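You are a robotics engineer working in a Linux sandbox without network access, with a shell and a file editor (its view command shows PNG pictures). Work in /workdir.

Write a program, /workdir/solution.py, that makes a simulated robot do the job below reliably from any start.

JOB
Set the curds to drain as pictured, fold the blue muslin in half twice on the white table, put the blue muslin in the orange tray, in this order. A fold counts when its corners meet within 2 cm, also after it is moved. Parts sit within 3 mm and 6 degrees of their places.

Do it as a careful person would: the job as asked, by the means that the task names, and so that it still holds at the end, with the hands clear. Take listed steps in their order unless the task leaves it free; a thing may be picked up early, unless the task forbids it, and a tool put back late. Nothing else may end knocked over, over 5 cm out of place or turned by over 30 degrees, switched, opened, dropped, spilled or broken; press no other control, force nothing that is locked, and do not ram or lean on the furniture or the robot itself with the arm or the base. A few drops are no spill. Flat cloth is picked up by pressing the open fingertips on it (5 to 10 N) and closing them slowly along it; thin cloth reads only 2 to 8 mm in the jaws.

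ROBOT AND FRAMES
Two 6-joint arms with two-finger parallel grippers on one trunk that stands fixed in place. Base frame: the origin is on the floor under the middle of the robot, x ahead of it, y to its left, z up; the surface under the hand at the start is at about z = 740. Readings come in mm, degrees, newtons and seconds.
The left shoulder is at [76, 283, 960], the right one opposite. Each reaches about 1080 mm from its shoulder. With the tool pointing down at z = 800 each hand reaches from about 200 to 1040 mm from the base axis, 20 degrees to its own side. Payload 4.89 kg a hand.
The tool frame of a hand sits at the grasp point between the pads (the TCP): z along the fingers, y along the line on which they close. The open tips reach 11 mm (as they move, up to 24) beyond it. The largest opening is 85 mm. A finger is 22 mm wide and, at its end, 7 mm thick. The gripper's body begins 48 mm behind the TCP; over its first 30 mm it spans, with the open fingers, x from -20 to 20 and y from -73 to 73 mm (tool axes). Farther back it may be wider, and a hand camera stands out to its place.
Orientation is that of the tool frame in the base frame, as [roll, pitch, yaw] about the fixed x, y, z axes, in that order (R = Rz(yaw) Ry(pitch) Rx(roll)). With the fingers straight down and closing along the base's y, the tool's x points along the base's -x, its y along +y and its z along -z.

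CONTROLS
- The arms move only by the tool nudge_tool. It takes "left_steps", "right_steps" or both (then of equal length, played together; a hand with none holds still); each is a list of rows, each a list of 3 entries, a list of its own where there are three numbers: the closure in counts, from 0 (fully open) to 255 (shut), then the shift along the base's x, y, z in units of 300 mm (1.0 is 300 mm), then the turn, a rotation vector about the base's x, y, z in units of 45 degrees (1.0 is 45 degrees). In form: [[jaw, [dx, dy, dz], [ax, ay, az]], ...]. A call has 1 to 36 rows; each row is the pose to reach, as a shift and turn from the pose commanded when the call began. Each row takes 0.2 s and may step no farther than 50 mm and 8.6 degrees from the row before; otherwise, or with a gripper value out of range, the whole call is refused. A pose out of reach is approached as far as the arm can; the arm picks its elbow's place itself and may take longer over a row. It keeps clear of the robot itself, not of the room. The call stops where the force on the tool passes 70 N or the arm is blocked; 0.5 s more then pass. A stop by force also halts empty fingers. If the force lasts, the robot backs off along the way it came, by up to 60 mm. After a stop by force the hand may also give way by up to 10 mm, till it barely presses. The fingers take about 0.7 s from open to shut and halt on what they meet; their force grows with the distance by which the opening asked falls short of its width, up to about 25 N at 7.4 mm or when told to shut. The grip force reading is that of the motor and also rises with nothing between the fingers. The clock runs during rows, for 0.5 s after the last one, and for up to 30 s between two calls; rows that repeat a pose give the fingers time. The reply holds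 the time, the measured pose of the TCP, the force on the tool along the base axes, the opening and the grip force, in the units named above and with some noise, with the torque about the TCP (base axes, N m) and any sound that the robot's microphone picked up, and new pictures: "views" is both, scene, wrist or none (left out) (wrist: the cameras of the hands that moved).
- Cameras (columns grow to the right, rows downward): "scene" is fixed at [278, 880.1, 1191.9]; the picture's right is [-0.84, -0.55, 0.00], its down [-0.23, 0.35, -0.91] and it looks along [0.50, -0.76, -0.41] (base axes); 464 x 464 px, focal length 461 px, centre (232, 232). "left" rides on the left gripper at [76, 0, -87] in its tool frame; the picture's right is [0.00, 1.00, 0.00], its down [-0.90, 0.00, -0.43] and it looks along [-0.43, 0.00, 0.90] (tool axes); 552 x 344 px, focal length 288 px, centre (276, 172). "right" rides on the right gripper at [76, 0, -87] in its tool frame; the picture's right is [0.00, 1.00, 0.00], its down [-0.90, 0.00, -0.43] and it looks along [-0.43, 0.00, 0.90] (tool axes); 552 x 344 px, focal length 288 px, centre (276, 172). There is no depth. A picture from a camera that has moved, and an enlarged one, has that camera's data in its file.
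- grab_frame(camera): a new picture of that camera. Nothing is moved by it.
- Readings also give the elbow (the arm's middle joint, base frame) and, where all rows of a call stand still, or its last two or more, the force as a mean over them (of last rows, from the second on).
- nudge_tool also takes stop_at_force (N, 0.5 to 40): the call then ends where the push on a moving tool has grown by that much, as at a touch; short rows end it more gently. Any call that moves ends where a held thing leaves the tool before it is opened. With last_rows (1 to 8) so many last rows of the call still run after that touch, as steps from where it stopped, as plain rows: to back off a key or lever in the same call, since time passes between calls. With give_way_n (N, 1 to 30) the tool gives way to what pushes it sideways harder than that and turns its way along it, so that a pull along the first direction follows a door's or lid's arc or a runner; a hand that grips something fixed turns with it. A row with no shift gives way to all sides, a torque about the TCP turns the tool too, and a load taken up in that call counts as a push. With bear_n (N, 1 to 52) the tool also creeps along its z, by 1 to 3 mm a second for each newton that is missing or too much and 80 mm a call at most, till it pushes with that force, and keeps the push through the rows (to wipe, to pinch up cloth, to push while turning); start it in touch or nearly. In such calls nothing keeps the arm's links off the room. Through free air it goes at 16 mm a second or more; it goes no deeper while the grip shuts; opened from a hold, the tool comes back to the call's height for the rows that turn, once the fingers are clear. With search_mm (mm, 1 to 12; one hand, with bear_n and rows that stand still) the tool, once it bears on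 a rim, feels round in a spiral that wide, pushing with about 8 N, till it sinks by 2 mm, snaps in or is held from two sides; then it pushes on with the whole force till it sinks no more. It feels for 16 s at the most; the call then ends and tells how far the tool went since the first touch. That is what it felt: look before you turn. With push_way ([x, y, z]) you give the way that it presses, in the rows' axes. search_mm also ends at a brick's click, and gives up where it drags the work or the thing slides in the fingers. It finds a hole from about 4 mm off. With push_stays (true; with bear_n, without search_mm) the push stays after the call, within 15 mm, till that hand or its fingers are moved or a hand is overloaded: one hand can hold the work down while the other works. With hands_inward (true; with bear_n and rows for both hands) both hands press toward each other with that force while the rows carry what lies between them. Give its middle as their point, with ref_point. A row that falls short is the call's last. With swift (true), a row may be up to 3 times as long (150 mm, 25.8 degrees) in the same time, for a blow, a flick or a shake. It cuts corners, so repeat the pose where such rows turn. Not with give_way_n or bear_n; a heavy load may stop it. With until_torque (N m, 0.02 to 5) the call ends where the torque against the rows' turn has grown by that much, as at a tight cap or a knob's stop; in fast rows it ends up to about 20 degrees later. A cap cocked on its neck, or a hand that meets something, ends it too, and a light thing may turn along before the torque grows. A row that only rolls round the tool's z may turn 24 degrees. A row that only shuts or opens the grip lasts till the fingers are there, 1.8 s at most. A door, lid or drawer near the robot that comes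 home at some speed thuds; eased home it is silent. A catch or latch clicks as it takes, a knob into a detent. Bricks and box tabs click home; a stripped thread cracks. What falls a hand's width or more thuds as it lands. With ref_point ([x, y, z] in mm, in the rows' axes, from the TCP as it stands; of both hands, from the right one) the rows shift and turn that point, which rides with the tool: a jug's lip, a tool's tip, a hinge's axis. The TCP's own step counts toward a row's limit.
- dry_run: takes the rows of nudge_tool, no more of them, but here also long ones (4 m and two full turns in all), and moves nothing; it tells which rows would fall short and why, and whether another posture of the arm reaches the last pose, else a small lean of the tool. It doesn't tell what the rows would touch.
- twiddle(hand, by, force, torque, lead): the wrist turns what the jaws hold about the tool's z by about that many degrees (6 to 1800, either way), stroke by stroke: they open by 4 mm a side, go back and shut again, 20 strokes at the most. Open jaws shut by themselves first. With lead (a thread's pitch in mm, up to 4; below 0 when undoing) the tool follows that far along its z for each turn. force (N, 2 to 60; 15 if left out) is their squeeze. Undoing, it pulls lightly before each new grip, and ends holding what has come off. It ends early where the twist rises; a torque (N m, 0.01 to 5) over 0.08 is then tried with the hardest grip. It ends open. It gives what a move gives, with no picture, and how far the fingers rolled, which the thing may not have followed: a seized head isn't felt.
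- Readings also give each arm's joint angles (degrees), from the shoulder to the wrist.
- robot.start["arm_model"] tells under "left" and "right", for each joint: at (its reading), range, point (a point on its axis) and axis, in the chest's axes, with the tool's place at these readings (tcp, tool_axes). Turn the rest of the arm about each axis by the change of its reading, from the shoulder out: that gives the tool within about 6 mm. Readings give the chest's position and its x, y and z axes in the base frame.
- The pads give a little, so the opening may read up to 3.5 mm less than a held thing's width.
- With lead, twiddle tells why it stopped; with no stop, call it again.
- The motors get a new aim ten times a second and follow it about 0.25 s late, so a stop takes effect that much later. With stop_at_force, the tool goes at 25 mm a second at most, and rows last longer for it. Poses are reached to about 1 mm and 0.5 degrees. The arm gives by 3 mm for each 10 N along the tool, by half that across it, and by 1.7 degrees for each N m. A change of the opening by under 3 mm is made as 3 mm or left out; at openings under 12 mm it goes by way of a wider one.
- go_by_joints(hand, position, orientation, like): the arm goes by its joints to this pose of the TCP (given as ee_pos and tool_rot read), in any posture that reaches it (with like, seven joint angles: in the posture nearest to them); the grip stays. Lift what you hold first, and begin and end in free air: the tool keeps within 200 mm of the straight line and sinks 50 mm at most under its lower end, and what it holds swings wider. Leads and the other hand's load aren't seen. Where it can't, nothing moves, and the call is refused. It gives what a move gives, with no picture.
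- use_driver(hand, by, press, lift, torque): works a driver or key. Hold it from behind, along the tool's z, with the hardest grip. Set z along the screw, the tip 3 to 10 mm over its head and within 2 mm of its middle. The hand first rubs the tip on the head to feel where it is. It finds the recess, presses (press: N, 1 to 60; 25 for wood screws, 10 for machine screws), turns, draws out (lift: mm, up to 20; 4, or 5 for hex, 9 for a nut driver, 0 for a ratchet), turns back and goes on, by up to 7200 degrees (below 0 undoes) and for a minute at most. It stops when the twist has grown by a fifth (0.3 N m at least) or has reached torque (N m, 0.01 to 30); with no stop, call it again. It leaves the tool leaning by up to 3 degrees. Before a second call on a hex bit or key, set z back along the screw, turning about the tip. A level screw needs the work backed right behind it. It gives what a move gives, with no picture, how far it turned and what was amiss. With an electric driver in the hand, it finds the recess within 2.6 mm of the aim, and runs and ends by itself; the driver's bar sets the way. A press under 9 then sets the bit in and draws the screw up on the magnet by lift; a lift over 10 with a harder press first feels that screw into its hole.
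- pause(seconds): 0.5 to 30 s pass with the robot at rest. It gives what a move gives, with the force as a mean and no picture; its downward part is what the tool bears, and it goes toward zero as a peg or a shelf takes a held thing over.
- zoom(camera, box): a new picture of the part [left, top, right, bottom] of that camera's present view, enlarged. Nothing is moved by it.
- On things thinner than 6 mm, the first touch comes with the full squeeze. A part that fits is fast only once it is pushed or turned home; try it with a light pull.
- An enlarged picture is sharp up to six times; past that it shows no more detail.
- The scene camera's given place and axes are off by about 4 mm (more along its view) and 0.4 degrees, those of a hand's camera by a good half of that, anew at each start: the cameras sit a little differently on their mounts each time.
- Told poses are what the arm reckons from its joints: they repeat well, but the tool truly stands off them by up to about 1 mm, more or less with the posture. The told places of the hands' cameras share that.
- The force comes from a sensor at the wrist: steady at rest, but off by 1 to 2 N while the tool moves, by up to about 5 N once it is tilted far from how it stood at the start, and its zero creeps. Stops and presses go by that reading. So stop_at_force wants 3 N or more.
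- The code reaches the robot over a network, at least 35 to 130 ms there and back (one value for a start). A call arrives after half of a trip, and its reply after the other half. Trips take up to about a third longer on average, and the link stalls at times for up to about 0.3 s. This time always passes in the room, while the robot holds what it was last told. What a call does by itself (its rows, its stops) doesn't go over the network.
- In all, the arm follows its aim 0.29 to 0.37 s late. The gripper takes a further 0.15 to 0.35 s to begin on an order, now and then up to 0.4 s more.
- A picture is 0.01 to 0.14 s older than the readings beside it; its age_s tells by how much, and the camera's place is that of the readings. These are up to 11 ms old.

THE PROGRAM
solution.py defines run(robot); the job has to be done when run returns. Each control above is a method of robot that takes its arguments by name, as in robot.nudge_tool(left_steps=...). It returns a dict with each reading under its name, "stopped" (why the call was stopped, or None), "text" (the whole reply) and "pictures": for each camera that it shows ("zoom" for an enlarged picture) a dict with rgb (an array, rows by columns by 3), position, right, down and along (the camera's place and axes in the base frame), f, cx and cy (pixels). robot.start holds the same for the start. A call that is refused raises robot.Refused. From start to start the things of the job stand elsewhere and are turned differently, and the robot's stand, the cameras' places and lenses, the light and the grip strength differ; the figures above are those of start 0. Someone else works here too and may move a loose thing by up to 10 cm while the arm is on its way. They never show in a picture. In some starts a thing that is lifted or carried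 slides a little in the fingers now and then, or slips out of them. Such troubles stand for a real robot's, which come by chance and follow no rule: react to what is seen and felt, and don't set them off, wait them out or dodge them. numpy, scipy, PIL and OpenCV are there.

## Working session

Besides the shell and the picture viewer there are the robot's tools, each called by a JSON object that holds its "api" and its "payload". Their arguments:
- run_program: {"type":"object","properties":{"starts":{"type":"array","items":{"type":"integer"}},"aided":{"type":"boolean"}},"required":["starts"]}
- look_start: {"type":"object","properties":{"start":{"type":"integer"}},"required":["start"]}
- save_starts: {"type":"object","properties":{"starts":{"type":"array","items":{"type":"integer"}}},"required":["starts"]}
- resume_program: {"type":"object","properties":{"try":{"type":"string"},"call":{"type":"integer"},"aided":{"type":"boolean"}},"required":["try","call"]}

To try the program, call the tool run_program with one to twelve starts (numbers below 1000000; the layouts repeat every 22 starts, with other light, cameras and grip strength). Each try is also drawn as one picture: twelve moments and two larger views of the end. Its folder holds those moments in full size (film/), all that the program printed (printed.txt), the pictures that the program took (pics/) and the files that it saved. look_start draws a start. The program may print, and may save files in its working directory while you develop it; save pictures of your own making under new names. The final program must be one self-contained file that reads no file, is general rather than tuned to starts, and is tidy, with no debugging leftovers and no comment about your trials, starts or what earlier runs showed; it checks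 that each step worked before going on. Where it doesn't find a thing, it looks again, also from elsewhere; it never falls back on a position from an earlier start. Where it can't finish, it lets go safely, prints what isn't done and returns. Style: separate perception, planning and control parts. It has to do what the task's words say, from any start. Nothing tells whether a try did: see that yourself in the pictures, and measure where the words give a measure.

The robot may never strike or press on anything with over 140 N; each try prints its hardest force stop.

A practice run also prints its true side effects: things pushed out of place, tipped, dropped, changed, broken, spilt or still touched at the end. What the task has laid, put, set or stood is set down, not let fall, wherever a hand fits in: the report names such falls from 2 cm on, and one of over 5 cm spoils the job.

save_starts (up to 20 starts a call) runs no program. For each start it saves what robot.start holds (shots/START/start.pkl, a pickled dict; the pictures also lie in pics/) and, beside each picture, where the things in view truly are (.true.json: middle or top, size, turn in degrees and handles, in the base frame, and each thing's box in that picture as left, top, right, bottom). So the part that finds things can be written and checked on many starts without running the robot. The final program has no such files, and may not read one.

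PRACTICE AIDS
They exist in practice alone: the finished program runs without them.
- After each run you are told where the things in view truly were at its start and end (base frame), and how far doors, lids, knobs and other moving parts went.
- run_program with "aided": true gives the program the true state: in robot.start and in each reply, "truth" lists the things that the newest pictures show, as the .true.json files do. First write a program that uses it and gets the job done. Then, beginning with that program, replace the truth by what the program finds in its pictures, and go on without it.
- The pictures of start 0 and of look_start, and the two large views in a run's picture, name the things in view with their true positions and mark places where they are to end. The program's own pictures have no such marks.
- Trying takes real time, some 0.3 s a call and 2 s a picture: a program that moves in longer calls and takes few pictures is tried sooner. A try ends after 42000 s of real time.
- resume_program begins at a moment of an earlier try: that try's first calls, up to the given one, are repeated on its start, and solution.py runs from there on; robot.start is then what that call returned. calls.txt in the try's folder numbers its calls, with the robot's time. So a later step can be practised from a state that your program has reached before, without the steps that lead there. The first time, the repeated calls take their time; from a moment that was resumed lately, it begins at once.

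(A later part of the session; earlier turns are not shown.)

```bash
cd /workdir && cat dev/src/g_muslin.py dev/src/d_plan.py
```

```text
# ----------------------------------------------------------- the job: muslin

class Muslin:
    """Folds the muslin twice, with its corners over the table's edge where they can be clamped, and stows it."""

    CLOTH_AREAS = (vec(830, -120, TABLE), vec(800, 20, TABLE), vec(760, -200, TABLE))
    TRAY_AREAS = (vec(860, -440, TABLE), vec(800, -300, TABLE), vec(760, -540, TABLE), vec(940, -400, TABLE))
    # The heading of the right hand's fingers when they clamp all four corners.
    BEARING = 25.0

    def __init__(self, hands):
        self.hands = hands
        self.edge = None
        self.side = None
        self.outline = None

    def from_edge(self, points):
        return (points - self.edge.origin) @ turn(Z, self.edge.yaw)

    def in_base(self, point):
        return self.edge.origin + turn(Z, self.edge.yaw) @ point

    def pose(self, hand, tips, rotation, opening=None):
        """The pose for fingertips and an orientation that are given in the frame of the table's edge."""
        return at_tips(hand, self.in_base(tips), turn(Z, self.edge.yaw) @ rotation, opening)

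    def view_from(self, hand, tips, yaw, opening=85.0):
        self.hands.travel(hand, at_tips(hand, tips, tool(yaw), opening), 880.0)
        return self.hands.look(hand)

    def holds(self, *hands):
        return all(0.9 < self.hands.opening(hand) < 12 for hand in hands)

    def find_flat(self):
        """The outline of the open cloth in the frame of the table's edge, which is measured with it."""
        areas = list(self.CLOTH_AREAS)
        for _ in range(5):
            area = areas.pop(0) if areas else area
            views = [self.view_from("left", area + offset, -90) for offset in (vec(-110, 100, 260), vec(-80, -40, 255))]
            outline, whole = find_patch(views, "blue", level(area, TABLE + 1), 330)
            for view in views: KEEP("flat", view, self.hands)  #D
            if outline is None:
                continue
            self.edge = find_table_edge(views, vec(outline[:, 0].min(), area[1], TABLE))
            if whole and self.edge:
                return self.from_edge(outline) * vec(1, 1, 0)
            areas.insert(0, level(box_of(outline).centre, TABLE))
        raise Trouble("the muslin was not found")

    def find_folded(self, along):
        """The outline of the cloth at the table's edge, in the edge's frame."""
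        for x, rise in ((25, 260), (25, 320), (-30, 320)):
            view = self.view_from("left", self.in_base(vec(x, along, rise)), self.edge.yaw)
            outline, whole = find_patch([view], "blue", self.in_base(vec(80, along, 3)), 330)
            KEEP("folded", view, self.hands)  #D
            if whole:
                return self.from_edge(outline) * vec(1, 1, 0)
        raise Trouble("the muslin is not where it was laid")

    def find_tray(self, areas):
        """Looks for the tray past the cloth that hangs from the right hand, the last time from right over it."""
        areas, yaw = list(areas), self.BEARING - 90
        for _ in range(8):
            if not areas:
                break
            area = areas.pop(0)
            view = self.view_from("right", level(area, TABLE + 300) - 90 * toward(yaw), yaw, None)
            tray = find_tray(view, area, 280)
            KEEP("tray", view, self.hands)  #D
            if tray and apart(tray.centre, area) < 50:
                return tray
            if tray:
                areas.insert(0, tray.centre)
        raise Trouble("the tray was not found")

    def pinch_midline(self):
        """Pinches the open cloth at both ends of its middle line. Returns the two places in the edge's frame."""
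        hands = self.hands
        for _ in range(3):
            hands.travel("right", PARKED["right"])
            left, right = midline(self.find_flat())
            self.side, across = apart(left, right), unit(left - right)
            spots = {"left": left - 6 * across, "right": right + 6 * across}
            print("FLAT", self.edge, spots)  #D

            def over(rise):
                return {hand: self.pose(hand, spot + rise * Z, tool(heading(across)), 35.0) for hand, spot in spots.items()}

            for hand, pose in over(150).items():
                hands.travel(hand, pose)
            hands.move({hand: [over(rise)[hand] for rise in (45, 12, 4)] for hand in spots}, hold=1)
            hands.pinch({hand: np.zeros(3) for hand in spots})
            if self.holds(*spots):
                return spots
            print("Trying again: the muslin is not in both hands")
            hands.move({hand: [over(rise)[hand] for rise in (1, 20, 150)] for hand in spots}, 25.0)
        raise Trouble("the muslin could not be pinched up")

    def fold_once(self, limit):
        """Lifts the cloth by its middle line and draws it over the table's edge, its middle no farther left than `limit`."""
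        hands = self.hands
        spots = self.pinch_midline()
        middle, span = (spots["left"] + spots["right"]) / 2, spots["left"] - spots["right"]
        half = np.linalg.norm(span) / 2 - 1
        along = min(middle[1], self.from_edge(limit)[1])
        end = self.side / 2 - 35

        def both(places, step, yaw=89.0, lean=0.0, opening=None, hold=0):
            hands.move({hand: [self.pose(hand, place + toward(yaw) * half * SIDE[hand], turn(Y, lean) @ tool(yaw), opening)
                               for place in places] for hand in SIDE}, step, hold)

        both([middle + 30 * Z, middle + 160 * Z], 18.0, heading(span), hold=2)
        NOTE("lift", hands)  #D
        both([vec(x, along, z) for x, z in ((-43, 160), (-43, 60), (-3, 40))], 25.0)
        both([vec(end - 40, along, 25), vec(end, along, 12)], 25.0, lean=30.0)
        NOTE("lay", hands)  #D
        both([vec(end, along, 12)], 25.0, lean=30.0, opening=30.0, hold=1)
        both([vec(end + x, along, z) for x, z in ((8, 12), (45, 12), (50, 30), (20, 140))], 30.0)
        NOTE("fold1", hands)  #D
        hands.move({"left": [self.pose("left", vec(55, along + 170, 200), tool(40), 85.0)] * 2,
                    "right": [self.pose("right", vec(35, along - 220, 170), tool(90)),
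                              self.pose("right", vec(-60, along - 140, 120), clamp_tool(90, 40), 40.0)]})
        self.outline = self.find_folded(along + 40)
        print("FOLD1", corners_of(self.outline)[:, :2].ravel(), box_of(self.outline))  #D
        if np.abs(box_of(self.outline).size - vec(self.side / 2, self.side) - 6).max() > 20:
            raise Trouble("the first fold came out askew")

    def clamp(self, tips, roll, bearing, opening):
        """Shuts the right hand on the corners that stand out over the table's edge."""
        rotation, inward = clamp_tool(roll, bearing=bearing), toward(bearing)
        for deeper in (0.0, 3.0):
            way = [self.pose("right", tips + inward * x + z * Z, rotation, opening) for x, z in ((-48, -2), (deeper, -1))]
            self.hands.move({"right": way}, 35.0, hold=1)
            self.hands.move({"right": [self.pose("right", tips + inward * deeper, rotation)]})
            self.hands.shut("right")
            if self.holds("right"):
                return
            print("Trying again: the muslin's corners are not in the hand")
            self.hands.set_opening("right", opening)
        raise Trouble("the muslin's corners could not be clamped")

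    def pinch_corner(self, spot):
        """Pinches both layers at the cloth's left edge, with the outer finger doing all the closing.

        Returns where the fingertips then are.
        """
        hands, drift = self.hands, 22.0
        for gap in (4.0, 7.0, 2.0):
            hands.move({"left": [self.pose("left", spot + vec(0, gap - 20, z), tool(), 40.0) for z in (130, 14, 4)]}, hold=1)
            hands.pinch({"left": -drift * toward(self.edge.yaw + 90)})
            if self.holds("left"):
                return spot + (gap - 18 - drift) * Y
            print("Trying again: the muslin's crease is not in the hand")
            hands.set_opening("left", 30.0)
            hands.shift("left", 30 * Z)
        raise Trouble("the muslin's crease could not be pinched up")

    def fold_again(self):
        """Takes the left end of the folded cloth in both hands and lays it on the right end."""
        hands = self.hands
        near_left, near_right = near_corner(self.outline, 1), near_corner(self.outline, -1)
        mirror = (near_left[1] + near_right[1]) / 2

        def opposite(point):
            return vec(point[0] + near_right[0] - near_left[0], 2 * mirror - point[1], 0)

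        corner = vec(-3, near_left[1] - 16, 1)
        hands.move({"right": [self.pose("right", corner + vec(-50, 0, 40), clamp_tool(90), 50.0)]}, 40.0)
        self.clamp(corner, 90, 0, 50.0)
        NOTE("clampA", hands)  #D
        crease = self.pinch_corner(crease_corner(self.outline, 16.0))
        NOTE("pinchB", hands)  #D
        corner_end, crease_end = opposite(corner) + vec(1, -2, 16), opposite(crease) + vec(0, 6, 14)
        ways = {"left": [self.pose("left", tips, turn(X, row[3]) @ tool())
                         for tips, row in zip(fold_arc(crease, crease_end), FOLD_ARC)],
                "right": [self.pose("right", tips, clamp_tool(row[2]))
                          for tips, row in zip(fold_arc(corner, corner_end), FOLD_ARC)]}
        for half in (slice(0, 4), slice(4, None)):
            hands.move({hand: way[half] for hand, way in ways.items()}, 22.0, hold=1)
            NOTE("mid", hands)  #D
        NOTE("arc", hands)  #D
        hands.set_opening("left", 30.0)
        hands.move({"left": [self.pose("left", crease_end + vec(0, -15, 25), turn(X, FOLD_ARC[-1][3]) @ tool()),
                             self.pose("left", crease_end + vec(0, -15, 60), tool()),
                             self.pose("left", vec(70, mirror + 20, 190), tool(), 85.0)]}, 35.0)
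        hands.set_opening("right", 16.0)
        NOTE("open", hands)  #D
        hands.move({"right": [self.pose("right", corner_end + vec(x, 0, z), clamp_tool(-90), opening)
                              for x, z, opening in ((-15, -2, None), (-50, -4, None), (-58, -14, 45.0))]}, 25.0)
        self.outline = self.find_folded(mirror - 50)
        NOTE("fold2", hands)  #D
        print("FOLD2", corners_of(self.outline)[:, :2].ravel(), box_of(self.outline))  #D
        if not self.is_quartered(self.outline):
            raise Trouble("the second fold came out askew")

    def is_quartered(self, outline):
        return np.abs(box_of(outline).size - self.side / 2 - 8).max() < 24

    def lift_by_corners(self):
        """Clamps the four corners of the folded cloth and lifts it till it hangs."""
        corner = vec(-3 - 11 * toward(self.BEARING)[1], near_corner(self.outline, -1)[1] + 22, 1)
        self.clamp(corner, -90, self.BEARING, 60.0)
        NOTE("clamp4", self.hands)  #D
        lift = ((0, 20, 51), (15, 80, 30), (50, 160, 12), (90, 225, 0))
        self.hands.move({"right": [self.pose("right", corner + toward(45) * run + rise * Z, clamp_tool(-90, lean, self.BEARING))
                                   for run, rise, lean in lift]}, 25.0)

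    def stow(self):
        """Lays the folded cloth in the tray and looks whether it lies there, still folded."""
        hands, areas = self.hands, self.TRAY_AREAS
        hands.travel("left", PARKED["left"])
        self.lift_by_corners()
        for _ in range(3):
            tray = self.find_tray(areas)
            laying, leaving = laying_way(tray)
            hands.move({"right": laying[:1]}, 25.0, hold=2)
            if shows_tray(hands.look("right"), tray):
                break
            areas = (tray.centre,) + self.TRAY_AREAS
        NOTE("hang", hands)  #D
        if not self.holds("right"):
            raise Trouble("the muslin left the fingers")
        hands.move({"right": laying[1:]}, 22.0)
        NOTE("laid", hands)  #D
        hands.set_opening("right", 14.0)
        NOTE("gape", hands)  #D
        hands.move({"right": leaving}, 30.0)
        view = self.view_from("right", level(tray.centre - 70 * X, TABLE + 270), 0)
        KEEP("end", view, hands)  #D
        NOTE("end", hands)  #D
        outline, whole = find_patch([view], "blue", level(tray.centre, TABLE + TRAY_FLOOR + 4), 200)
        print("END", whole and (box_of(outline), lies_within(outline, find_tray(view, tray.centre, 200) or tray)))  #D
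        if not whole or not lies_within(outline, find_tray(view, tray.centre, 200) or tray):
            raise Trouble("the muslin does not lie wholly in the tray")
        if not self.is_quartered(outline):
            raise Trouble("the muslin came open in the tray")


# ------------------------------------------------------------------ planning

# A pose of the TCP, with the opening to reach there (None keeps the opening).
Pose = namedtuple("Pose", "position rotation opening", defaults=(None,))
Post = namedtuple("Post", "place radius top")
Grasp = namedtuple("Grasp", "pick_yaw place_yaw lean")
SIDE = {"left": 1, "right": -1}
HOVER = 125.0
FINGER_GAP = 6.0
CLAMP_LEAN = 60.0
SHUT_TIPS = 24.0
# A part is carried less high over the table than over other things: having slid, it still clears them.
OVER_TABLE, OVER_THINGS = 10.0, 16.0
# The second fold: share of the way, rise as a share of the way, roll of the right hand and of the left.
FOLD_ARC = ((0.01, 0.1, 76, 0), (0.07, 0.23, 54, 0), (0.22, 0.35, 24, 0), (0.48, 0.4, -5, -4), (0.69, 0.35, -30, -7),
            (0.86, 0.24, -58, -10), (0.955, 0.13, -80, -13), (0.99, 0.05, -87, -14), (1, 0, -90, -15))


def tool(yaw=0.0, lean=0.0):
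    """Fingers down, leaning by `lean` toward the heading `yaw`; the camera is on the other side."""
    return turn(Z, yaw) @ turn(Y, -lean) @ np.diag([-1.0, 1.0, -1.0])


def tip_length(opening):
    """How far the fingertips reach beyond the TCP."""
    return math.sqrt(57.15 ** 2 - (opening / 2 - 4.8) ** 2) - 32.0


def spare_reach(hand, position, rotation):
    """By how much the arm could stretch farther than this pose needs."""
    wrist = position - 242.1 * rotation[:, 2] - vec(60, 420 * SIDE[hand], 960)
    swing = math.atan2(wrist[1], wrist[0]) + SIDE[hand] * math.asin(min(1.0, 134 / math.hypot(*wrist[:2])))
    normal = vec(-math.sin(swing), math.cos(swing), 0)
    forearm_end = wrist - 100 * unit(np.cross(rotation[:, 2], normal))
    return 817 - np.linalg.norm(forearm_end - normal * (forearm_end @ normal))


def yaw_of(rotation):
    return heading(-rotation[:, 0])


def upright(yaw):
    """The axes, as rows, of a part that stands upright under a hand with this yaw."""
    return turn(Z, yaw + 180).T


class Hold(namedtuple("Hold", "foot frame")):
    """A part's foot and axes in the frame of the tool that holds it."""

    @classmethod
    def meant(cls, kind, lean):
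        spec, rotation = KINDS[kind], tool(0, lean)
        rise = spec.pads - spec.tips - 11 * math.sin(math.radians(lean))
        depth = tip_length(spec.width) - rise / math.cos(math.radians(lean))
        return cls(depth * Z - spec.pads * Z @ rotation, upright(0) @ rotation)

    def slid(self, kind, seat):
        """This hold after the part has moved in the fingers as `measure_held` tells it."""
        pads, tilt = KINDS[kind].pads * Z, turn(Y, -seat[2]).T
        return Hold(self.foot + (pads - pads @ tilt + seat[1] * Z - seat[0] * X) @ self.frame, tilt @ self.frame)

    def pose_for(self, foot, yaw, opening=None):
        """The pose of the hand in which the part stands upright at `foot`."""
        rotation = upright(yaw).T @ self.frame
        return Pose(foot - rotation @ self.foot, rotation, opening)

    def part_at(self, pose):
        return pose.position + pose.rotation @ self.foot, self.frame @ pose.rotation.T


def posts_of(part):
    """A part as upright cylinders that the hand must keep clear of."""
    foot = part.foot
    if part.kind == "bar":
        return [Post(foot + toward(part.direction) * along, 18.0, foot[2] + 12) for along in np.linspace(-94, 94, 13)]
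    if part.kind == "follower":
        return [Post(foot, 25.0, foot[2] + 5), Post(foot, 12.0, foot[2] + 20), Post(foot, 7.0, foot[2] + 60)]
    spec = KINDS[part.kind]
    return [Post(foot, spec.width / 2, foot[2] + (20 if part.kind == "weight" else 60))]


def hand_points(opening):
    """Points on the outside of the fingers, the knuckles and the camera, in the tool's frame."""
    tip, half = tip_length(opening), opening / 2
    points = [(x, side * y, z) for x in (-11, 0, 11) for side in (-1, 1)
              for y, z in ((half, tip), (half + 8, tip), (half + 18, tip - 30), (min(half + 38, 75), tip - 45))]
    return np.array(points + [(x, y, -78) for x in (55, 77, 99) for y in (-22, 0, 22)], float)


def gaps_to(points, posts):
    """For each point and post the gap as seen from above, and the point's height over the post's top."""
    places, radii, tops = (np.array(column) for column in zip(*posts))
    return np.linalg.norm(points[..., None, :2] - places[:, :2], axis=-1) - radii, points[..., 2:] - tops


def clearance(pose, opening, posts):
    """The least gap between the posts and a hand that is lowered into the pose."""
    return np.maximum(*gaps_to(pose.position + hand_points(opening) @ pose.rotation.T, posts)).min()


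def choose_grasp(part, goal, posts):
    """The hand's yaw for picking and placing and its lean, the same for both, so that the part stays upright."""
    spec = KINDS[part.kind]

    def best_yaw(thing, hold, rise, opening):
        yaws = np.arange(-90, 91, 10.0)
        if part.kind == "bar":
            yaws = [yaw for yaw in thing.direction + 180 * np.arange(-2, 3) if abs(yaw) < 125]
        costs = [(math.inf, 0.0)]
        for yaw in yaws:
            pose = hold.pose_for(thing.foot, yaw)
            if spare_reach("left", pose.position + rise * Z, pose.rotation) > 6:
                costs.append((12 * max(0.0, 8 - clearance(pose, opening, posts)) + 0.1 * abs(yaw), yaw))
        return min(costs)

    options = []
    for lean in np.arange(0, 37, 3.0):
        hold = Hold.meant(part.kind, lean)
        pick = best_yaw(part, hold, HOVER, spec.width + 2 * FINGER_GAP)
        place = best_yaw(goal, hold, 75.0, spec.width + 8)
        options.append((pick[0] + place[0] + 0.6 * lean, Grasp(pick[1], place[1], lean)))
    total, grasp = min(options)
    if total == math.inf:
        raise Trouble(f"the {part.kind} is out of reach")
    return grasp


def carry_way(kind, hold, start, end, yaws, posts):
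    """Poses that carry a part from over `start` to over `end`: low, and around other things rather than over them."""
    spec = KINDS[kind]
    body = np.vstack([circle(12) * (25.0 if kind == "follower" else spec.width / 2), 0 * Z])
    if kind == "bar":
        body = np.array([(x, y, 0) for x in np.linspace(-106, 106, 11) for y in (-15, 15)])
    hand = (hand_points(spec.width) - hold.foot) @ hold.frame.T
    shares = np.linspace(0, 1, 25)
    headings = yaws[0] + (yaws[1] - yaws[0]) * shares
    frames = np.array([upright(yaw) for yaw in headings])

    def lowest(track, points):
        gap, over = gaps_to((track * vec(1, 1, 0))[:, None] + points @ frames, posts)
        return np.where(gap < 7, OVER_THINGS - over, 0).max(axis=(1, 2))

    tracks = []
    for bow in itertools.product(np.linspace(-120, 120, 7), repeat=2):
        bend = (start + end) / 2 + vec(*bow, 0) * 1.5
        track = np.outer((1 - shares) ** 2, start) + np.outer(2 * shares * (1 - shares), bend) + np.outer(shares ** 2, end)
        strides = np.linalg.norm(np.gradient(track[:, :2], axis=0), axis=1)
        astray = max(0.0, track[:, 0].max() - max(start[0], end[0]), min(start[0], end[0]) - track[:, 0].min())
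        under = np.maximum(lowest(track, body) - TABLE, 0)
        tracks.append((strides @ (1 + 6 * (under > 0) + under / 10) + 20 * astray, track, np.cumsum(strides)))
    _, track, distance = min(tracks, key=lambda option: option[0])
    need = np.maximum(lowest(track, np.vstack([body, hand])), TABLE + OVER_TABLE + 3 * shares)
    need[0], need[-1] = max(need[0], start[2] + OVER_TABLE), max(need[-1], end[2])
    heights = (need - 2 * np.maximum(np.abs(distance[:, None] - distance) - 14, 0)).max(1)
    heights = np.minimum(np.maximum.accumulate(heights), np.maximum.accumulate(heights[::-1])[::-1])
    return [hold.pose_for(level(point, z), yaw) for point, z, yaw in zip(track, heights, headings)]
```

```bash
cd /workdir && cat dev/src/a_head.py dev/src/e_control.py dev/src/d_sheet.py dev/src/y_run.py
```

```text
"""Sets the curds to drain, folds the muslin in half twice and lays it in the tray.

Lengths are in mm, angles in degrees, and places in the robot's base frame.
The file has four parts: perception, planning, control, and the steps of the job.
"""
import itertools
import math
from collections import namedtuple

import cv2
import numpy as np
from scipy import ndimage
from scipy.optimize import least_squares
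from scipy.spatial.transform import Rotation

X, Y, Z = np.eye(3)
TABLE = 740.0
COLOURS = ("green", "yellow", "red")

# A round outline: its colour, its radius, its lower and upper end above the part's foot,
# for a hole the colour that lies around it, and whether the pale ground shows through its middle.
Round = namedtuple("Round", "colour radius low high within hollow", defaults=(None, False))
RING = {colour: Round(colour, 33.5, 8.0, 20.0, hollow=True) for colour in COLOURS}
BAR_HOLE = Round("shade", 7.5, 12.0, 12.0, "wood")
PITCH = 86.0

# A kind of part: the outline it is known by, its width in the jaws, the heights above its foot of the
# fingertips and of the pads' middle, and the heights of its foot where it enters its place and where it rests.
Kind = namedtuple("Kind", "outline width tips pads entry seat")
KINDS = {
    **{colour + " mould": Kind(Round(colour, 29.0, 0.0, 60.0), 58.0, 30.0, 46.0, 760.0, 748.0) for colour in COLOURS},
    "follower": Kind(Round("dark", 25.0, 0.0, 5.0), 13.0, 30.0, 46.0, 808.0, 792.0),
    "bar": Kind(BAR_HOLE, 30.0, 2.5, 7.0, 852.0, 811.0),
    "weight": Kind(Round("black", 7.25, 19.0, 19.0, "pale"), 42.0, 3.0, 13.0, 852.0, 823.0),
}
Part = namedtuple("Part", "kind foot direction")

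TRAY_SIDE, TRAY_HEIGHT, TRAY_FLOOR = 220.0, 30.0, 4.0
Box = namedtuple("Box", "centre size yaw")
# The table's edge toward the robot. In its frame x leads onto the table, y along it to the left and z up.
Edge = namedtuple("Edge", "origin yaw")


class Trouble(Exception):
    """The job cannot go on."""


class Mishap(Trouble):
    """A step did not work out, but may be tried again."""


def vec(*values):
    return np.array(values, float)


def unit(v):
    return v / np.linalg.norm(v)


def turn(axis, degrees):
    return Rotation.from_rotvec(np.asarray(axis, float) * degrees, degrees=True).as_matrix()


def heading(v):
    return math.degrees(math.atan2(v[1], v[0]))


def toward(degrees):
    return turn(Z, degrees) @ X


def level(point, z):
    return vec(point[0], point[1], z)


def apart(a, b):
    """Distance between two places as seen from above."""
    return math.hypot(a[0] - b[0], a[1] - b[1])


def circle(count):
    angles = np.linspace(0, 2 * np.pi, count, endpoint=False)
    return np.stack([np.cos(angles), np.sin(angles), 0 * angles], 1)


# ------------------------------------------------------------------- control

PINCH_FORCE = 7.0
PARKED = {"left": Pose(vec(600, 250, 1000), tool(), 85.0), "right": Pose(vec(620, -480, 1000), tool(), 85.0)}


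def counts(opening):
    return float(np.clip((85.1 - opening) * 3.0, 0, 255))


class Hands:
    """Moves the two hands through poses and takes pictures with their cameras."""

    def __init__(self, robot):
        self.robot = robot
        self.state = robot.start
        self.asked = {hand: self.opening(hand) for hand in SIDE}
        self.mount = {hand: np.zeros(7) for hand in SIDE}

    def pose(self, hand):
        rotation = Rotation.from_euler("xyz", self.state[hand + "_tool_rot"], degrees=True).as_matrix()
        return Pose(np.array(self.state[hand + "_ee_pos"], float), rotation)

    def opening(self, hand):
        return self.state[hand + "_grip_width"]

    def fill_in(self, ways, step):
        """Cuts the hands' ways into rows that are short enough and take the same time for both hands."""
        rows = {hand: [self.pose(hand)._replace(opening=self.asked[hand])] for hand in ways}
        for targets in zip(*ways.values()):
            legs = [(rows[hand][-1], target) for hand, target in zip(ways, targets)]
            turns = [Rotation.from_matrix(b.rotation @ a.rotation.T).as_rotvec(degrees=True) for a, b in legs]
            count = max([1] + [math.ceil(np.linalg.norm(b.position - a.position) / step - 0.05) for a, b in legs]
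                        + [math.ceil(np.linalg.norm(spin) / 8) for spin in turns])
            for hand, (a, b), spin in zip(ways, legs, turns):
                opening = a.opening if b.opening is None else b.opening
                rows[hand] += [Pose(a.position + (b.position - a.position) * k, turn(spin, k) @ a.rotation,
                                    a.opening + (opening - a.opening) * k) for k in np.arange(1, count + 1) / count]
        return {hand: poses[1:] for hand, poses in rows.items()}

    def send(self, rows, **options):
        steps = {}
        for hand, poses in rows.items():
            now = self.pose(hand)
            steps[hand + "_steps"] = [
                [round(counts(pose.opening)), ((pose.position - now.position) / 300).tolist(),
                 (Rotation.from_matrix(pose.rotation @ now.rotation.T).as_rotvec(degrees=True) / 45).tolist()]
                for pose in poses]
            self.asked[hand] = poses[-1].opening
        try:
            self.state = self.robot.nudge_tool(**steps, **options)
        except self.robot.Refused as refusal:
            return f"a move was refused: {refusal}"
        return self.state["stopped"]

    def attempt(self, ways, step=45.0, hold=0, **options):
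        """Runs the hands through their ways. Returns why they were stopped, or None."""
        rows = {hand: poses + poses[-1:] * hold for hand, poses in self.fill_in(ways, step).items()}
        total = len(next(iter(rows.values())))
        size = math.ceil(total / math.ceil(total / 36))
        for first in range(0, total, size):
            part = {hand: poses[first:first + size] for hand, poses in rows.items()}
            stopped = self.send(part, **options)
            if stopped:
                return stopped
            for hand, poses in part.items():
                if np.linalg.norm(self.pose(hand).position - poses[-1].position) > 20 and "bear_n" not in options:
                    return f"the {hand} hand fell short"
        return None

    def move(self, ways, step=45.0, hold=0):
        """Runs the hands through their ways, which have to be free."""
        stopped = self.attempt(ways, step, hold)
        if stopped:
            raise Mishap(stopped)

    def travel(self, hand, target, safe=920.0):
        """Takes an empty hand to a pose, over everything that stands on the table."""
        here = self.pose(hand)
        low, high = (level(pose.position, max(pose.position[2], safe)) for pose in (here, target))
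        halfway = tool((yaw_of(here.rotation) + yaw_of(target.rotation)) / 2)
        way = [here._replace(position=low)] if here.position[2] < safe - 5 else []
        if abs(yaw_of(here.rotation) - yaw_of(target.rotation)) > 120:
            way.append(Pose((low + high) / 2 - 40 * X, halfway))
        if target.position[2] < safe - 5:
            way.append(target._replace(position=high))
        self.move({hand: way + [target]}, hold=1)

    def set_opening(self, hand, opening):
        return self.attempt({hand: [self.pose(hand)._replace(opening=opening)]}, hold=1)

    def shut(self, hand, **options):
        """Shuts the fingers; cloth that gives way between them can end that early."""
        for _ in range(3):
            if not self.attempt({hand: [self.pose(hand)._replace(opening=0.0)]}, hold=2, **options):
                return

    def pinch(self, drifts):
        """Presses the open fingertips on cloth and closes them slowly, while each hand shifts by its drift."""
        self.attempt({hand: [self.pose(hand)] for hand in drifts}, hold=4, bear_n=PINCH_FORCE)
        count = round(max(map(self.opening, drifts)) / 3.4)
        ways = {}
        for hand, drift in drifts.items():
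            here = self.pose(hand)
            openings = self.opening(hand) * (1 - np.arange(1, count + 2) / count)
            ways[hand] = [Pose(here.position + drift * min(1.0, k / count), here.rotation, max(0.0, opening))
                          for k, opening in enumerate(openings)]
        if self.attempt(ways, bear_n=PINCH_FORCE):
            for hand in drifts:
                self.shut(hand, bear_n=PINCH_FORCE)

    def shift(self, hand, by, step=45.0):
        pose = self.pose(hand)
        self.move({hand: [Pose(pose.position + by, pose.rotation)]}, step)

    def stand_clear(self):
        """Sets down what is still held, opens the fingers and draws both hands back and up."""
        closed = {hand: self.pose(hand) for hand in SIDE if self.opening(hand) < 12}
        if closed:
            drop = max(0.0, min(pose.position[2] for pose in closed.values()) - TABLE - 60)
            self.attempt({hand: [Pose(pose.position - drop * Z, pose.rotation)] for hand, pose in closed.items()},
                         5.0, stop_at_force=8)
        for hand in SIDE:
            if self.pose(hand).position[2] < 950 or hand in closed:
                self.set_opening(hand, min(85.0, self.opening(hand) + 20))
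                here = self.pose(hand)
                back = here.position - 50 * here.rotation[:, 2]
                self.attempt({hand: [Pose(place, here.rotation) for place in (back, level(back, max(back[2], 960)))]}, 25.0)

    def look(self, hand):
        picture = self.robot.grab_frame(camera=hand)["pictures"][hand]
        return View(picture, self.opening(hand), self.mount[hand])

    def enlarge(self, hand, view, points):
        """An enlarged picture of the part of the present view that holds the points."""
        size = vec(*view.rgb.shape[1::-1])
        pixels = view.project(points)
        half = size / 2 * np.clip(((np.ptp(pixels, axis=0) + 16) / size).max(), 1 / 6, 1)
        middle = np.clip((pixels.min(0) + pixels.max(0)) / 2, half, size - half)
        box = [int(value) for value in (*(middle - half), *(middle + half))]
        picture = self.robot.zoom(camera=hand, box=box)["pictures"]["zoom"]
        return View(picture, self.opening(hand), self.mount[hand])


def at_tips(hand, tips, rotation, opening=None):
    """The pose with the nearly shut fingertips at `tips`, leaning outward as far as the arm's reach needs."""
    sideways = np.cross(unit(level(tips - vec(60, 420 * SIDE[hand], 0), 0)), Z)
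    for lean in range(45):
        leaning = turn(sideways, lean) @ rotation
        pose = Pose(tips - SHUT_TIPS * leaning[:, 2], leaning, opening)
        if spare_reach(hand, pose.position, leaning) > 10:
            break
    return pose


def clamp_tool(roll, lean=CLAMP_LEAN, bearing=0.0):
    """Fingers pointing onto the table from outside its edge; with a roll of 90 either way they close up and down."""
    return turn(Z, bearing) @ turn(Y, -lean) @ tool(roll)


def fold_arc(start, end):
    """The way of a corner that is folded over: it neither pushes nor drags the part that stays on the table."""
    return [start + (end - start) * share + Z * rise * apart(start, end) for share, rise, _, _ in FOLD_ARC]


def midline(outline):
    """The ends of the line along which a flat cloth folds corner on corner, the left one first."""
    corners = corners_of(outline, box_of(outline).yaw)
    across = unit(unit(corners[3] - corners[1]) + unit(corners[0] - corners[2]))
    offsets = outline - corners.mean(0)
    along = offsets[np.abs(offsets @ np.cross(across, Z)) < 10] @ across
    return [corners.mean(0) + across * end for end in (along.max(), along.min())]


def near_corner(outline, side):
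    """The corner that just encloses all layers at the near left (side 1) or near right (side -1) of a folded cloth."""
    near = outline[np.linalg.norm(outline - corners_of(outline)[0 if side > 0 else 1], axis=1) < 22]
    return vec(near[:, 0].min(), side * (side * near[:, 1]).max(), 0)


def crease_corner(outline, inset):
    """The point of a folded cloth's left edge that lies `inset` from its crease; all in the edge's frame."""
    from_left = outline[:, 1].max() - outline[:, 1]
    x = outline[(from_left > 20) & (from_left < 50), 0].max() - inset
    return vec(x, outline[np.abs(outline[:, 0] - x) < 10, 1].max(), 0)


def laying_way(tray):
    """Poses that lay the folded cloth, hanging by its four corners, squarely into the tray, and poses that leave it.

    It is clamped askew to its diagonal and hangs so, which the course and the hand's yaw make up for.
    """
    diagonal = min(tray.yaw + 45 + 90 * np.arange(-3, 2), key=lambda course: abs(course + 116))
    end, course = level(tray.centre, TABLE) + 64 * toward(diagonal), diagonal - 14

    def pose(run, rise, lean):
        return at_tips("right", end + toward(course) * run + rise * Z, turn(toward(course + 90), lean) @ tool(course + 78))

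    laying = ((-190, 225, 0), (-180, 185, 2), (-114, 120, 11), (-43, 60, 22), (0, 10, 28))
    leaving = ((12, 24, 28), (36, 50, 28), (30, 120, 0))
    return [pose(*row) for row in laying], [pose(*row) for row in leaving]


def lies_within(outline, tray):
    return np.abs((outline - tray.centre) @ turn(Z, tray.yaw))[:, :2].max() < TRAY_SIDE / 2 + 8


def run(robot):
    hands = Hands(robot)
    press, muslin = Press(hands), Muslin(hands)
    steps = [("setting the curds to drain", press.build),
             ("the muslin's first fold", lambda: muslin.fold_once(press.rings["green"] - 230 * Y)),
             ("the muslin's second fold", muslin.fold_again),
             ("putting the muslin in the tray", muslin.stow)]
    if MODE == "cloth": steps[0] = ("", lambda: press.locate_rings(press.survey(press.VIEWPOINTS[1:2])))  #D
    if MODE == "press": del steps[1:]  #D
    try:
        hands.travel("right", PARKED["right"])
        while steps:
            steps[0][1]()
            del steps[0]
        print("The job is done.")
    except Trouble as trouble:
        print(f"Not done: {', '.join(name for name, _ in steps)}; {trouble}.")
    finally:
        hands.stand_clear()
```

```bash
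cd /workdir && cat dev/src/z_dev.py | tail -12; cat dev/st.py dev/b10.py dev/pk.py dev/util.py; ls; ls tries 2>/dev/null | tail -30
```

```text
    u = np.clip(u, w, 464 - w); v = np.clip(v, w, 464 - w); print('PEEK', tag)
    robot.cloth = None
    r = robot.zoom(camera='scene', box=[int(u - w), int(v - w), int(u + w), int(v + w)])
    KEEP('peek ' + tag, View(r['pictures']['zoom'], 85), hands)
STARTS={(606,349):0,(642,390):1,(623,270):2,(690,405):3,(687,326):4,(560,331):5,(376,645):6,(515,328):7,(675,423):8,(369,643):9,(652,351):10,(619,328):11}
#CONF
_run = run
def run(robot):
    p = robot.start['left_ee_pos']; v = VARIANTS.get(STARTS.get((int(p[0]), int(p[1]))), {}); print('VAR', v)
    try: _run(Spy(robot))
    except Exception: print(traceback.format_exc())
    pickle.dump(REC, open('rec.pkl', 'wb'))
import sys,glob,json,re,itertools,numpy as np
np.set_printoptions(precision=0,suppress=True,linewidth=200)
tags=sys.argv[2].split(',') if len(sys.argv)>2 else None
f=lambda v:'('+','.join('%d'%round(x) for x in v)+')'
for d in sorted(glob.glob('/workdir/runs/%s_start*'%sys.argv[1]),key=lambda s:int(s.split('start')[1])):
    out=[]
    for l in open(d+'/log.txt'):
        if l.startswith('VAR'): out.append(l[4:].strip().replace("'","").replace(': ','='))
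        if l.startswith('Trying') or 'Trouble:' in l or 'Mishap:' in l or 'Error' in l or l.startswith('Not done'): out.append('<'+l.strip()[-50:]+'>')
        if not l.startswith('NOTE'): continue
        _,tag,j=l.split(' ',2); C,top,w,F=json.loads(j); C=np.array(C)
        if tags and tag not in tags: continue
        A=(C[0]+C[3])/2; B=(C[1]+C[2])/2; sp=max(np.linalg.norm(a-b) for a,b in itertools.combinations(C,2))
        if tag in('lift','lay'): out.append('%s dA%s dB%s w%s F%s'%(tag,f(C[0]-C[3]),f(C[1]-C[2]),w,f(F)))
        elif tag=='fold1': out.append('%s A%s B%s dA%s dB%s'%(tag,f(A-[601,0,741]),f(B-[601,0,741]),f(C[0]-C[3]),f(C[1]-C[2]))); B1=B
        elif tag in('clampA','pinchB'): out.append('%s B+%s w%s'%(tag,f((B-B1)[:2]),w[tag=='clampA']))
        elif tag=='mid': out.append('B+%s'%f((B-B1)[:2]))
        elif tag in('hang','laid','gape','end'): out.append('%s *%.0f* e%s%s'%(tag,sp,f(A-B),' w%s'%w[1] if tag=='hang' else ' top%d'%top if tag=='end' else ''))
        else: out.append('%s *%.0f* e%s'%(tag,sp,f(A-B))+(' B%s dA%s dB%s'%(f((B-[601,0,741])[::2]),f(C[0]-C[3]),f(C[1]-C[2])) if tag=='fold2' else ' w%s'%w[1] if tag=='clamp4' else ''))
    L=[l for l in open(d+'/log.txt') if 'T cloth tray' in l or 'T orange tray' in l]
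    if len(L)>1: out.append('TRAYMOVED')
    print(d.split('start')[1]+':',' | '.join(out))
import sys,glob,json,numpy as np
for run in sys.argv[1:]:
  for d in sorted(glob.glob('/workdir/runs/%s_start*'%run),key=lambda s:int(s.split('start')[1])):
    N={}
    for l in open(d+'/log.txt'):
        if l.startswith('NOTE'): _,t,j=l.split(' ',2); N[t]=json.loads(j)
    if 'pinchB' not in N: continue
    g=lambda t,i,h: N[t][i][h] if t in N else -1
    C=np.array(N['fold2'][0]) if 'fold2' in N else np.zeros((4,3))
    print(run,d.split('start')[1],'lift w',N['lift'][2],'F',N['lift'][3],'| pinch',g('pinchB',2,0),g('pinchB',3,0),'arc',g('arc',2,0),g('arc',3,0),'full',g('pinchB',3,1),'dA',(C[0]-C[3]).astype(int))
import sys; sys.path.insert(0,'/workdir/dev')
from util import *
run,tag=sys.argv[1:3]; ss=[int(x) for x in sys.argv[3].split(',')]; k=int(sys.argv[4]) if len(sys.argv)>4 else -1
ims=[];lab=[]
for s in ss:
    for t in tag.split(','):
        R=[r for r in rec(run,s) if r['tag']==t]
        if R: im=R[k]['pic']['rgb']; f=360/im.shape[1]; ims.append(cv2.resize(im,None,fx=f,fy=f,interpolation=cv2.INTER_AREA)); lab.append('%d %s'%(s,t))
sheet(ims,4,labels=lab)
import json, numpy as np, cv2, glob
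from PIL import Image
def loadpic(fn):
    fn=fn.replace('.png','')
    p=json.load(open(fn+'.json'))
    for k in ('position','right','down','along'): p[k]=np.array(p[k],float)
    p['rgb']=np.array(Image.open(fn+'.png').convert('RGB')); return p
def project(pic, P):
    d = np.asarray(P, float) - np.asarray(pic['position'])
    z = d @ np.asarray(pic['along'])
    return np.stack([pic['cx'] + pic['f']*(d@np.asarray(pic['right']))/z, pic['cy'] + pic['f']*(d@np.asarray(pic['down']))/z], -1)
def back(pic,uv,z):
    uv=np.asarray(uv,float)
    d=pic['along']+((uv[...,0:1]-pic['cx'])*pic['right']+(uv[...,1:2]-pic['cy'])*pic['down'])/pic['f']
    return pic['position']+d*((z-pic['position'][2])/d[...,2:3])
def rect(pic,c,z,half,res):
    n=int(2*half/res); g=(np.arange(n)-(n-1)/2)*res
    X,Y=np.meshgrid(c[0]+g,c[1]+g,indexing='ij')
    uv=project(pic,np.stack([X,Y,np.full_like(X,z)],-1)).astype(np.float32)-0.5
    return cv2.remap(pic['rgb'],uv[...,0],uv[...,1],cv2.INTER_LINEAR)
def lastrun(k=-1): return sorted(glob.glob('/workdir/runs/*'))[k]
import pickle
def rec(run,s):
    R=pickle.load(open('/workdir/runs/%s_start%d/rec.pkl'%(run,s),'rb'))
    for r in R:
        for k in ('position','right','down','along'): r['pic'][k]=np.array(r['pic'][k],float)
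    return R
def sheet(ims,cols,out='/workdir/dev/g.png',sc=1.0,labels=None):
    ims=[cv2.resize(np.ascontiguousarray(i),None,fx=sc,fy=sc,interpolation=cv2.INTER_AREA) if sc!=1 else np.ascontiguousarray(i).copy() for i in ims]
    h=max(i.shape[0] for i in ims); w=max(i.shape[1] for i in ims)
    W=np.zeros((h*((len(ims)+cols-1)//cols),w*cols,3),np.uint8)
    for n,i in enumerate(ims):
        if labels: cv2.putText(i,str(labels[n]),(3,12),cv2.FONT_HERSHEY_SIMPLEX,0.42,(255,0,255),1)
        W[h*(n//cols):h*(n//cols)+i.shape[0],w*(n%cols):w*(n%cols)+i.shape[1]]=i
    Image.fromarray(W).save(out)
__pycache__
dev
pics
runs
shots
solution.py
start0
```

```bash
cd /workdir && python3 dev/st.py 024 fold1,clampA,pinchB,mid,arc,open,fold2,clamp4,hang,end; python3 dev/b10.py 022 023 024; python3 dev/pk.py 024 folded 0,1,2,4,5,6,7,8,9,10,11
```

```text
0: {} | fold1 A(-12,36,0) B(-20,-266,-6) dA(-5,6,1) dB(-2,5,5) | clampA B+(0,1) w2.0 | pinchB B+(3,2) w3.5 | B+(5,-5) | B+(4,-4) | arc *30* e(2,5,24) | open *23* e(-1,4,18) | fold2 *21* e(-2,5,16) B(-17,-4) dA(-6,2,-4) dB(-2,4,5) | clamp4 *14* e(-7,-2,6) w4.0 | hang *12* e(0,2,8) w3.3 | end *10* e(-2,-2,2) top765
1: {} | fold1 A(-13,34,0) B(-18,-268,-4) dA(-4,6,1) dB(-2,5,5) | clampA B+(0,0) w2.0 | pinchB B+(2,0) w8.4 | B+(2,-1) | B+(0,0) | arc *26* e(5,0,24) | open *22* e(4,-2,19) | fold2 *12* e(4,-2,8) B(-20,-4) dA(-8,6,3) dB(-1,5,4) | clamp4 *18* e(-2,-3,3) w4.3 | hang *17* e(0,-3,2) w3.2 | end *22* e(4,-1,1) top765
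2: {} | fold1 A(-13,35,0) B(-18,-268,-4) dA(-4,6,1) dB(-1,5,5) | clampA B+(0,0) w2.0 | pinchB B+(3,0) w4.0 | B+(4,-3) | B+(3,-2) | arc *28* e(3,5,24) | open *23* e(-1,6,18) | fold2 *16* e(-2,1,6) B(-16,-4) dA(-11,11,1) dB(-2,5,4) | <uslin in the tray; the second fold came out askew.>
3: {} | fold1 A(-12,34,0) B(-18,-268,-4) dA(-5,5,1) dB(-1,4,5) | clampA B+(0,0) w2.0 | pinchB B+(3,2) w8.0 | < tool; the commanded pose is now the measured one.>
5: {} | fold1 A(-13,34,0) B(-18,-268,-4) dA(-4,6,1) dB(-1,5,5) | clampA B+(0,0) w2.0 | pinchB B+(3,0) w2.0 | B+(4,-3) | B+(4,-2) | arc *27* e(2,4,23) | open *23* e(4,-1,19) | fold2 *9* e(2,-2,4) B(-22,-8) dA(-2,-4,-4) dB(-1,5,3) | clamp4 *9* e(-2,-4,4) w3.6 | hang *9* e(2,0,5) w3.2 | end *9* e(2,0,2) top777
6: {} | fold1 A(-10,36,0) B(-18,-266,-5) dA(-5,6,2) dB(-2,5,4) | clampA B+(0,1) w2.1 | pinchB B+(4,2) w2.9 | B+(4,0) | B+(0,2) | arc *26* e(4,1,24) | open *31* e(2,-2,27) | fold2 *32* e(12,-21,10) B(-22,-4) dA(-15,-15,-23) dB(-2,5,4) | clamp4 *34* e(8,-24,2) w3.2 | hang *34* e(2,-25,5) w2.5 | end *36* e(1,-26,2) top779
7: {} | < the fingers met something on their way to the bar> | fold1 A(-12,36,0) B(-17,-266,-4) dA(-5,6,1) dB(-2,5,4) | clampA B+(0,0) w2.0 | pinchB B+(3,1) w7.5 | B+(4,-7) | B+(2,-4) | arc *28* e(5,4,24) | open *25* e(2,4,20) | fold2 *13* e(0,2,5) B(-16,-6) dA(-2,-7,-8) dB(-1,5,2) | clamp4 *8* e(-2,2,2) w3.7 | hang *7* e(0,2,0) w2.7 | end *14* e(4,2,4) top771
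9: {} | fold1 A(-13,34,0) B(-18,-268,-4) dA(-4,6,1) dB(-1,5,5) | clampA B+(0,0) w1.9 | pinchB B+(4,1) w8.1 | B+(4,-6) | B+(2,-2) | arc *29* e(4,4,24) | open *26* e(2,4,20) | fold2 *13* e(0,2,4) B(-18,-6) dA(0,-8,-6) dB(-2,5,3) | clamp4 *7* e(0,2,1) w3.7 | hang *9* e(0,3,-3) w3.3 | end *15* e(6,4,6) top772
12: {} | <ying again: the yellow mould is not in the fingers> | fold1 A(-12,34,0) B(-17,-268,-4) dA(-4,6,1) dB(-2,5,3) | clampA B+(0,0) w1.9 | pinchB B+(4,1) w3.1 | B+(5,-6) | B+(6,-7) | arc *26* e(0,8,22) | open *25* e(-2,8,21) | fold2 *17* e(-4,8,8) B(-14,-3) dA(-9,3,-5) dB(-2,5,0) | clamp4 *15* e(-6,8,2) w3.7 | hang *15* e(-2,9,1) w3.1 | end *16* e(0,8,4) top780
13: {} | fold1 A(-12,35,0) B(-17,-268,-4) dA(-5,6,1) dB(0,5,5) | clampA B+(0,0) w1.9 | pinchB B+(2,1) w6.8 | B+(2,-6) | B+(0,-6) | arc *30* e(6,5,25) | open *24* e(4,4,20) | fold2 *15* e(2,4,10) B(-18,-4) dA(-6,4,-1) dB(-1,4,5) | clamp4 *12* e(-2,4,1) w4.9 | hang *11* e(0,4,-1) w3.4 | end *16* e(4,6,2) top762
14: {} | <rying again: the green mould is not in the fingers> | fold1 A(-12,35,0) B(-16,-268,-4) dA(-4,6,1) dB(-1,5,4) | clampA B+(0,0) w2.1 | pinchB B+(3,1) w6.8 | B+(4,-6) | B+(0,-5) | arc *32* e(6,6,26) | open *23* e(6,-4,16) | fold2 *23* e(6,-4,16) B(-18,-4) dA(-7,1,-5) dB(-2,4,5) | clamp4 *13* e(2,-7,2) w4.4 | hang *14* e(4,-6,1) w3.6 | end *16* e(8,-3,2) top763
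15: {} | fold1 A(-13,35,0) B(-18,-268,-4) dA(-4,6,1) dB(-1,5,5) | clampA B+(0,0) w2.0 | pinchB B+(3,0) w6.8 | B+(4,-5) | B+(4,-4) | arc *27* e(6,6,22) | open *22* e(3,5,18) | fold2 *16* e(0,6,10) B(-17,-4) dA(-5,-2,0) dB(-2,5,5) | clamp4 *9* e(-1,6,2) w4.0 | hang *9* e(-2,6,-2) w3.2 | end *15* e(4,7,6) top776
022 0 lift w [2.0, 2.0] F [24.6, 24.5] | pinch 7.9 18.3 arc 2.0 2.8 full 24.3 dA [-1 -7 -7]
022 1 lift w [2.0, 2.0] F [28.9, 10.5] | pinch 8.7 12.2 arc 1.7 29.1 full 29.1 dA [-1 -7 -6]
022 2 lift w [2.0, 2.0] F [21.6, 29.1] | pinch 5.2 6.7 arc 4.8 6.1 full 28.8 dA [-4 -4 -2]
022 3 lift w [2.0, 1.5] F [40.7, 40.6] | pinch 7.1 23.2 arc 1.5 40.4 full 41.1 dA [-5  3 -6]
022 4 lift w [2.0, 2.0] F [31.0, 30.6] | pinch 2.3 15.6 arc 2.3 15.2 full 30.7 dA [-5 -2 -8]
022 5 lift w [2.0, 2.0] F [27.2, 27.1] | pinch 2.0 31.9 arc 2.0 31.8 full 31.1 dA [-9  4 -1]
022 6 lift w [2.1, 2.1] F [33.1, 32.9] | pinch 2.1 28.2 arc 2.1 27.9 full 33.0 dA [-1 -5 -3]
022 7 lift w [2.0, 2.0] F [24.2, 35.7] | pinch 4.4 6.5 arc 1.7 36.2 full 35.7 dA [-1 -5 -8]
022 8 lift w [2.0, 2.0] F [26.3, 26.2] | pinch 6.7 10.0 arc 2.0 25.2 full 25.9 dA [-6  5 -3]
022 9 lift w [1.9, 1.9] F [30.6, 31.4] | pinch 3.3 24.2 arc 3.3 23.3 full 31.3 dA [-2 -4 -5]
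022 10 lift w [2.0, 2.0] F [28.6, 29.0] | pinch 2.4 9.7 arc 2.0 9.5 full 28.9 dA [-4 -1 -4]
022 11 lift w [1.9, 1.9] F [22.8, 22.3] | pinch 1.9 22.5 arc 1.9 22.6 full 22.7 dA [0 0 0]
023 0 lift w [2.0, 2.0] F [25.0, 24.8] | pinch 2.4 25.1 arc 2.0 24.7 full 24.5 dA [0 0 0]
023 1 lift w [2.0, 2.0] F [11.5, 12.5] | pinch 8.7 12.3 arc 8.1 9.3 full 28.9 dA [-3 -3 -5]
023 2 lift w [2.0, 2.0] F [15.8, 28.9] | pinch 3.6 8.2 arc 3.6 7.9 full 28.4 dA [-3 -4 -6]
023 3 lift w [2.0, 2.0] F [40.8, 41.1] | pinch 8.0 16.5 arc 1.5 41.1 full 40.6 dA [-2 -4 -7]
023 4 lift w [2.0, 2.0] F [16.3, 30.7] | pinch 2.3 23.8 arc 2.3 24.7 full 30.7 dA [-10   6   0]
023 5 lift w [2.0, 2.0] F [31.7, 31.7] | pinch 7.2 14.5 arc 1.6 32.2 full 32.2 dA [-5  0 -4]
023 6 lift w [2.1, 2.1] F [32.6, 32.8] | pinch 7.6 20.8 arc 1.5 32.6 full 32.6 dA [-3 -2 -7]
023 7 lift w [2.0, 2.0] F [35.9, 36.2] | pinch 7.5 20.9 arc 1.7 35.4 full 35.6 dA [-1 -8 -6]
023 8 lift w [2.0, 2.0] F [26.1, 25.5] | pinch 2.0 25.5 arc 2.0 25.7 full 25.4 dA [-3 -3 -8]
023 9 lift w [1.9, 1.9] F [30.7, 30.9] | pinch 8.1 18.9 arc 1.5 30.9 full 30.9 dA [-1 -7 -6]
023 10 lift w [2.0, 2.0] F [28.6, 29.0] | pinch 8.0 14.9 arc 2.4 29.1 full 28.7 dA [-4  6 -3]
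023 11 lift w [1.9, 1.9] F [22.7, 22.6] | pinch 8.0 12.9 arc 1.9 22.3 full 22.7 dA [-7  4 -2]
024 0 lift w [2.0, 2.0] F [18.9, 24.9] | pinch 3.5 4.2 arc 2.0 24.9 full 25.1 dA [-6  2 -4]
024 1 lift w [2.0, 2.0] F [29.1, 29.3] | pinch 8.4 14.9 arc 7.5 12.0 full 29.1 dA [-8  6  3]
024 2 lift w [2.0, 2.0] F [28.8, 29.0] | pinch 4.0 4.2 arc 2.0 29.4 full 29.0 dA [-11  11   1]
024 3 lift w [2.0, 2.0] F [40.8, 40.6] | pinch 8.0 16.5 arc -1 -1 full 41.3 dA [0 0 0]
024 5 lift w [2.0, 2.0] F [19.6, 31.9] | pinch 2.0 31.8 arc 2.0 31.4 full 31.7 dA [-2 -4 -4]
024 6 lift w [2.1, 2.1] F [32.7, 32.6] | pinch 2.9 9.8 arc 2.5 9.3 full 29.5 dA [-15 -15 -23]
024 7 lift w [2.0, 1.7] F [35.9, 35.5] | pinch 7.5 21.1 arc 1.7 35.6 full 35.3 dA [-2 -7 -8]
024 9 lift w [1.9, 1.9] F [30.7, 30.7] | pinch 8.1 18.7 arc 1.5 30.5 full 30.6 dA [ 0 -8 -6]
024 12 lift w [1.9, 1.9] F [35.2, 35.0] | pinch 3.1 5.6 arc 2.8 5.2 full 34.5 dA [-9  3 -5]
024 13 lift w [1.9, 1.9] F [20.1, 19.1] | pinch 6.8 7.8 arc 2.3 19.7 full 19.8 dA [-6  4 -1]
024 14 lift w [2.1, 2.1] F [32.0, 31.9] | pinch 6.8 16.3 arc 2.1 31.3 full 32.3 dA [-7  1 -5]
024 15 lift w [2.0, 2.0] F [23.6, 24.5] | pinch 6.8 19.5 arc 2.0 8.4 full 23.8 dA [-5 -2  0]Traceback (most recent call last):
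  File "/workdir/dev/pk.py", line 7, in <module>
    R=[r for r in rec(run,s) if r['tag']==t]
                  ~~~^^^^^^^
  File "/workdir/dev/util.py", line 24, in rec
    R=pickle.load(open('/workdir/runs/%s_start%d/rec.pkl'%(run,s),'rb'))
                  ~~~~^^^^^^^^^^^^^^^^^^^^^^^^^^^^^^^^^^^^^^^^^^^^^^^^^
FileNotFoundError: [Errno 2] No such file or directory: '/workdir/runs/024_start4/rec.pkl'
```

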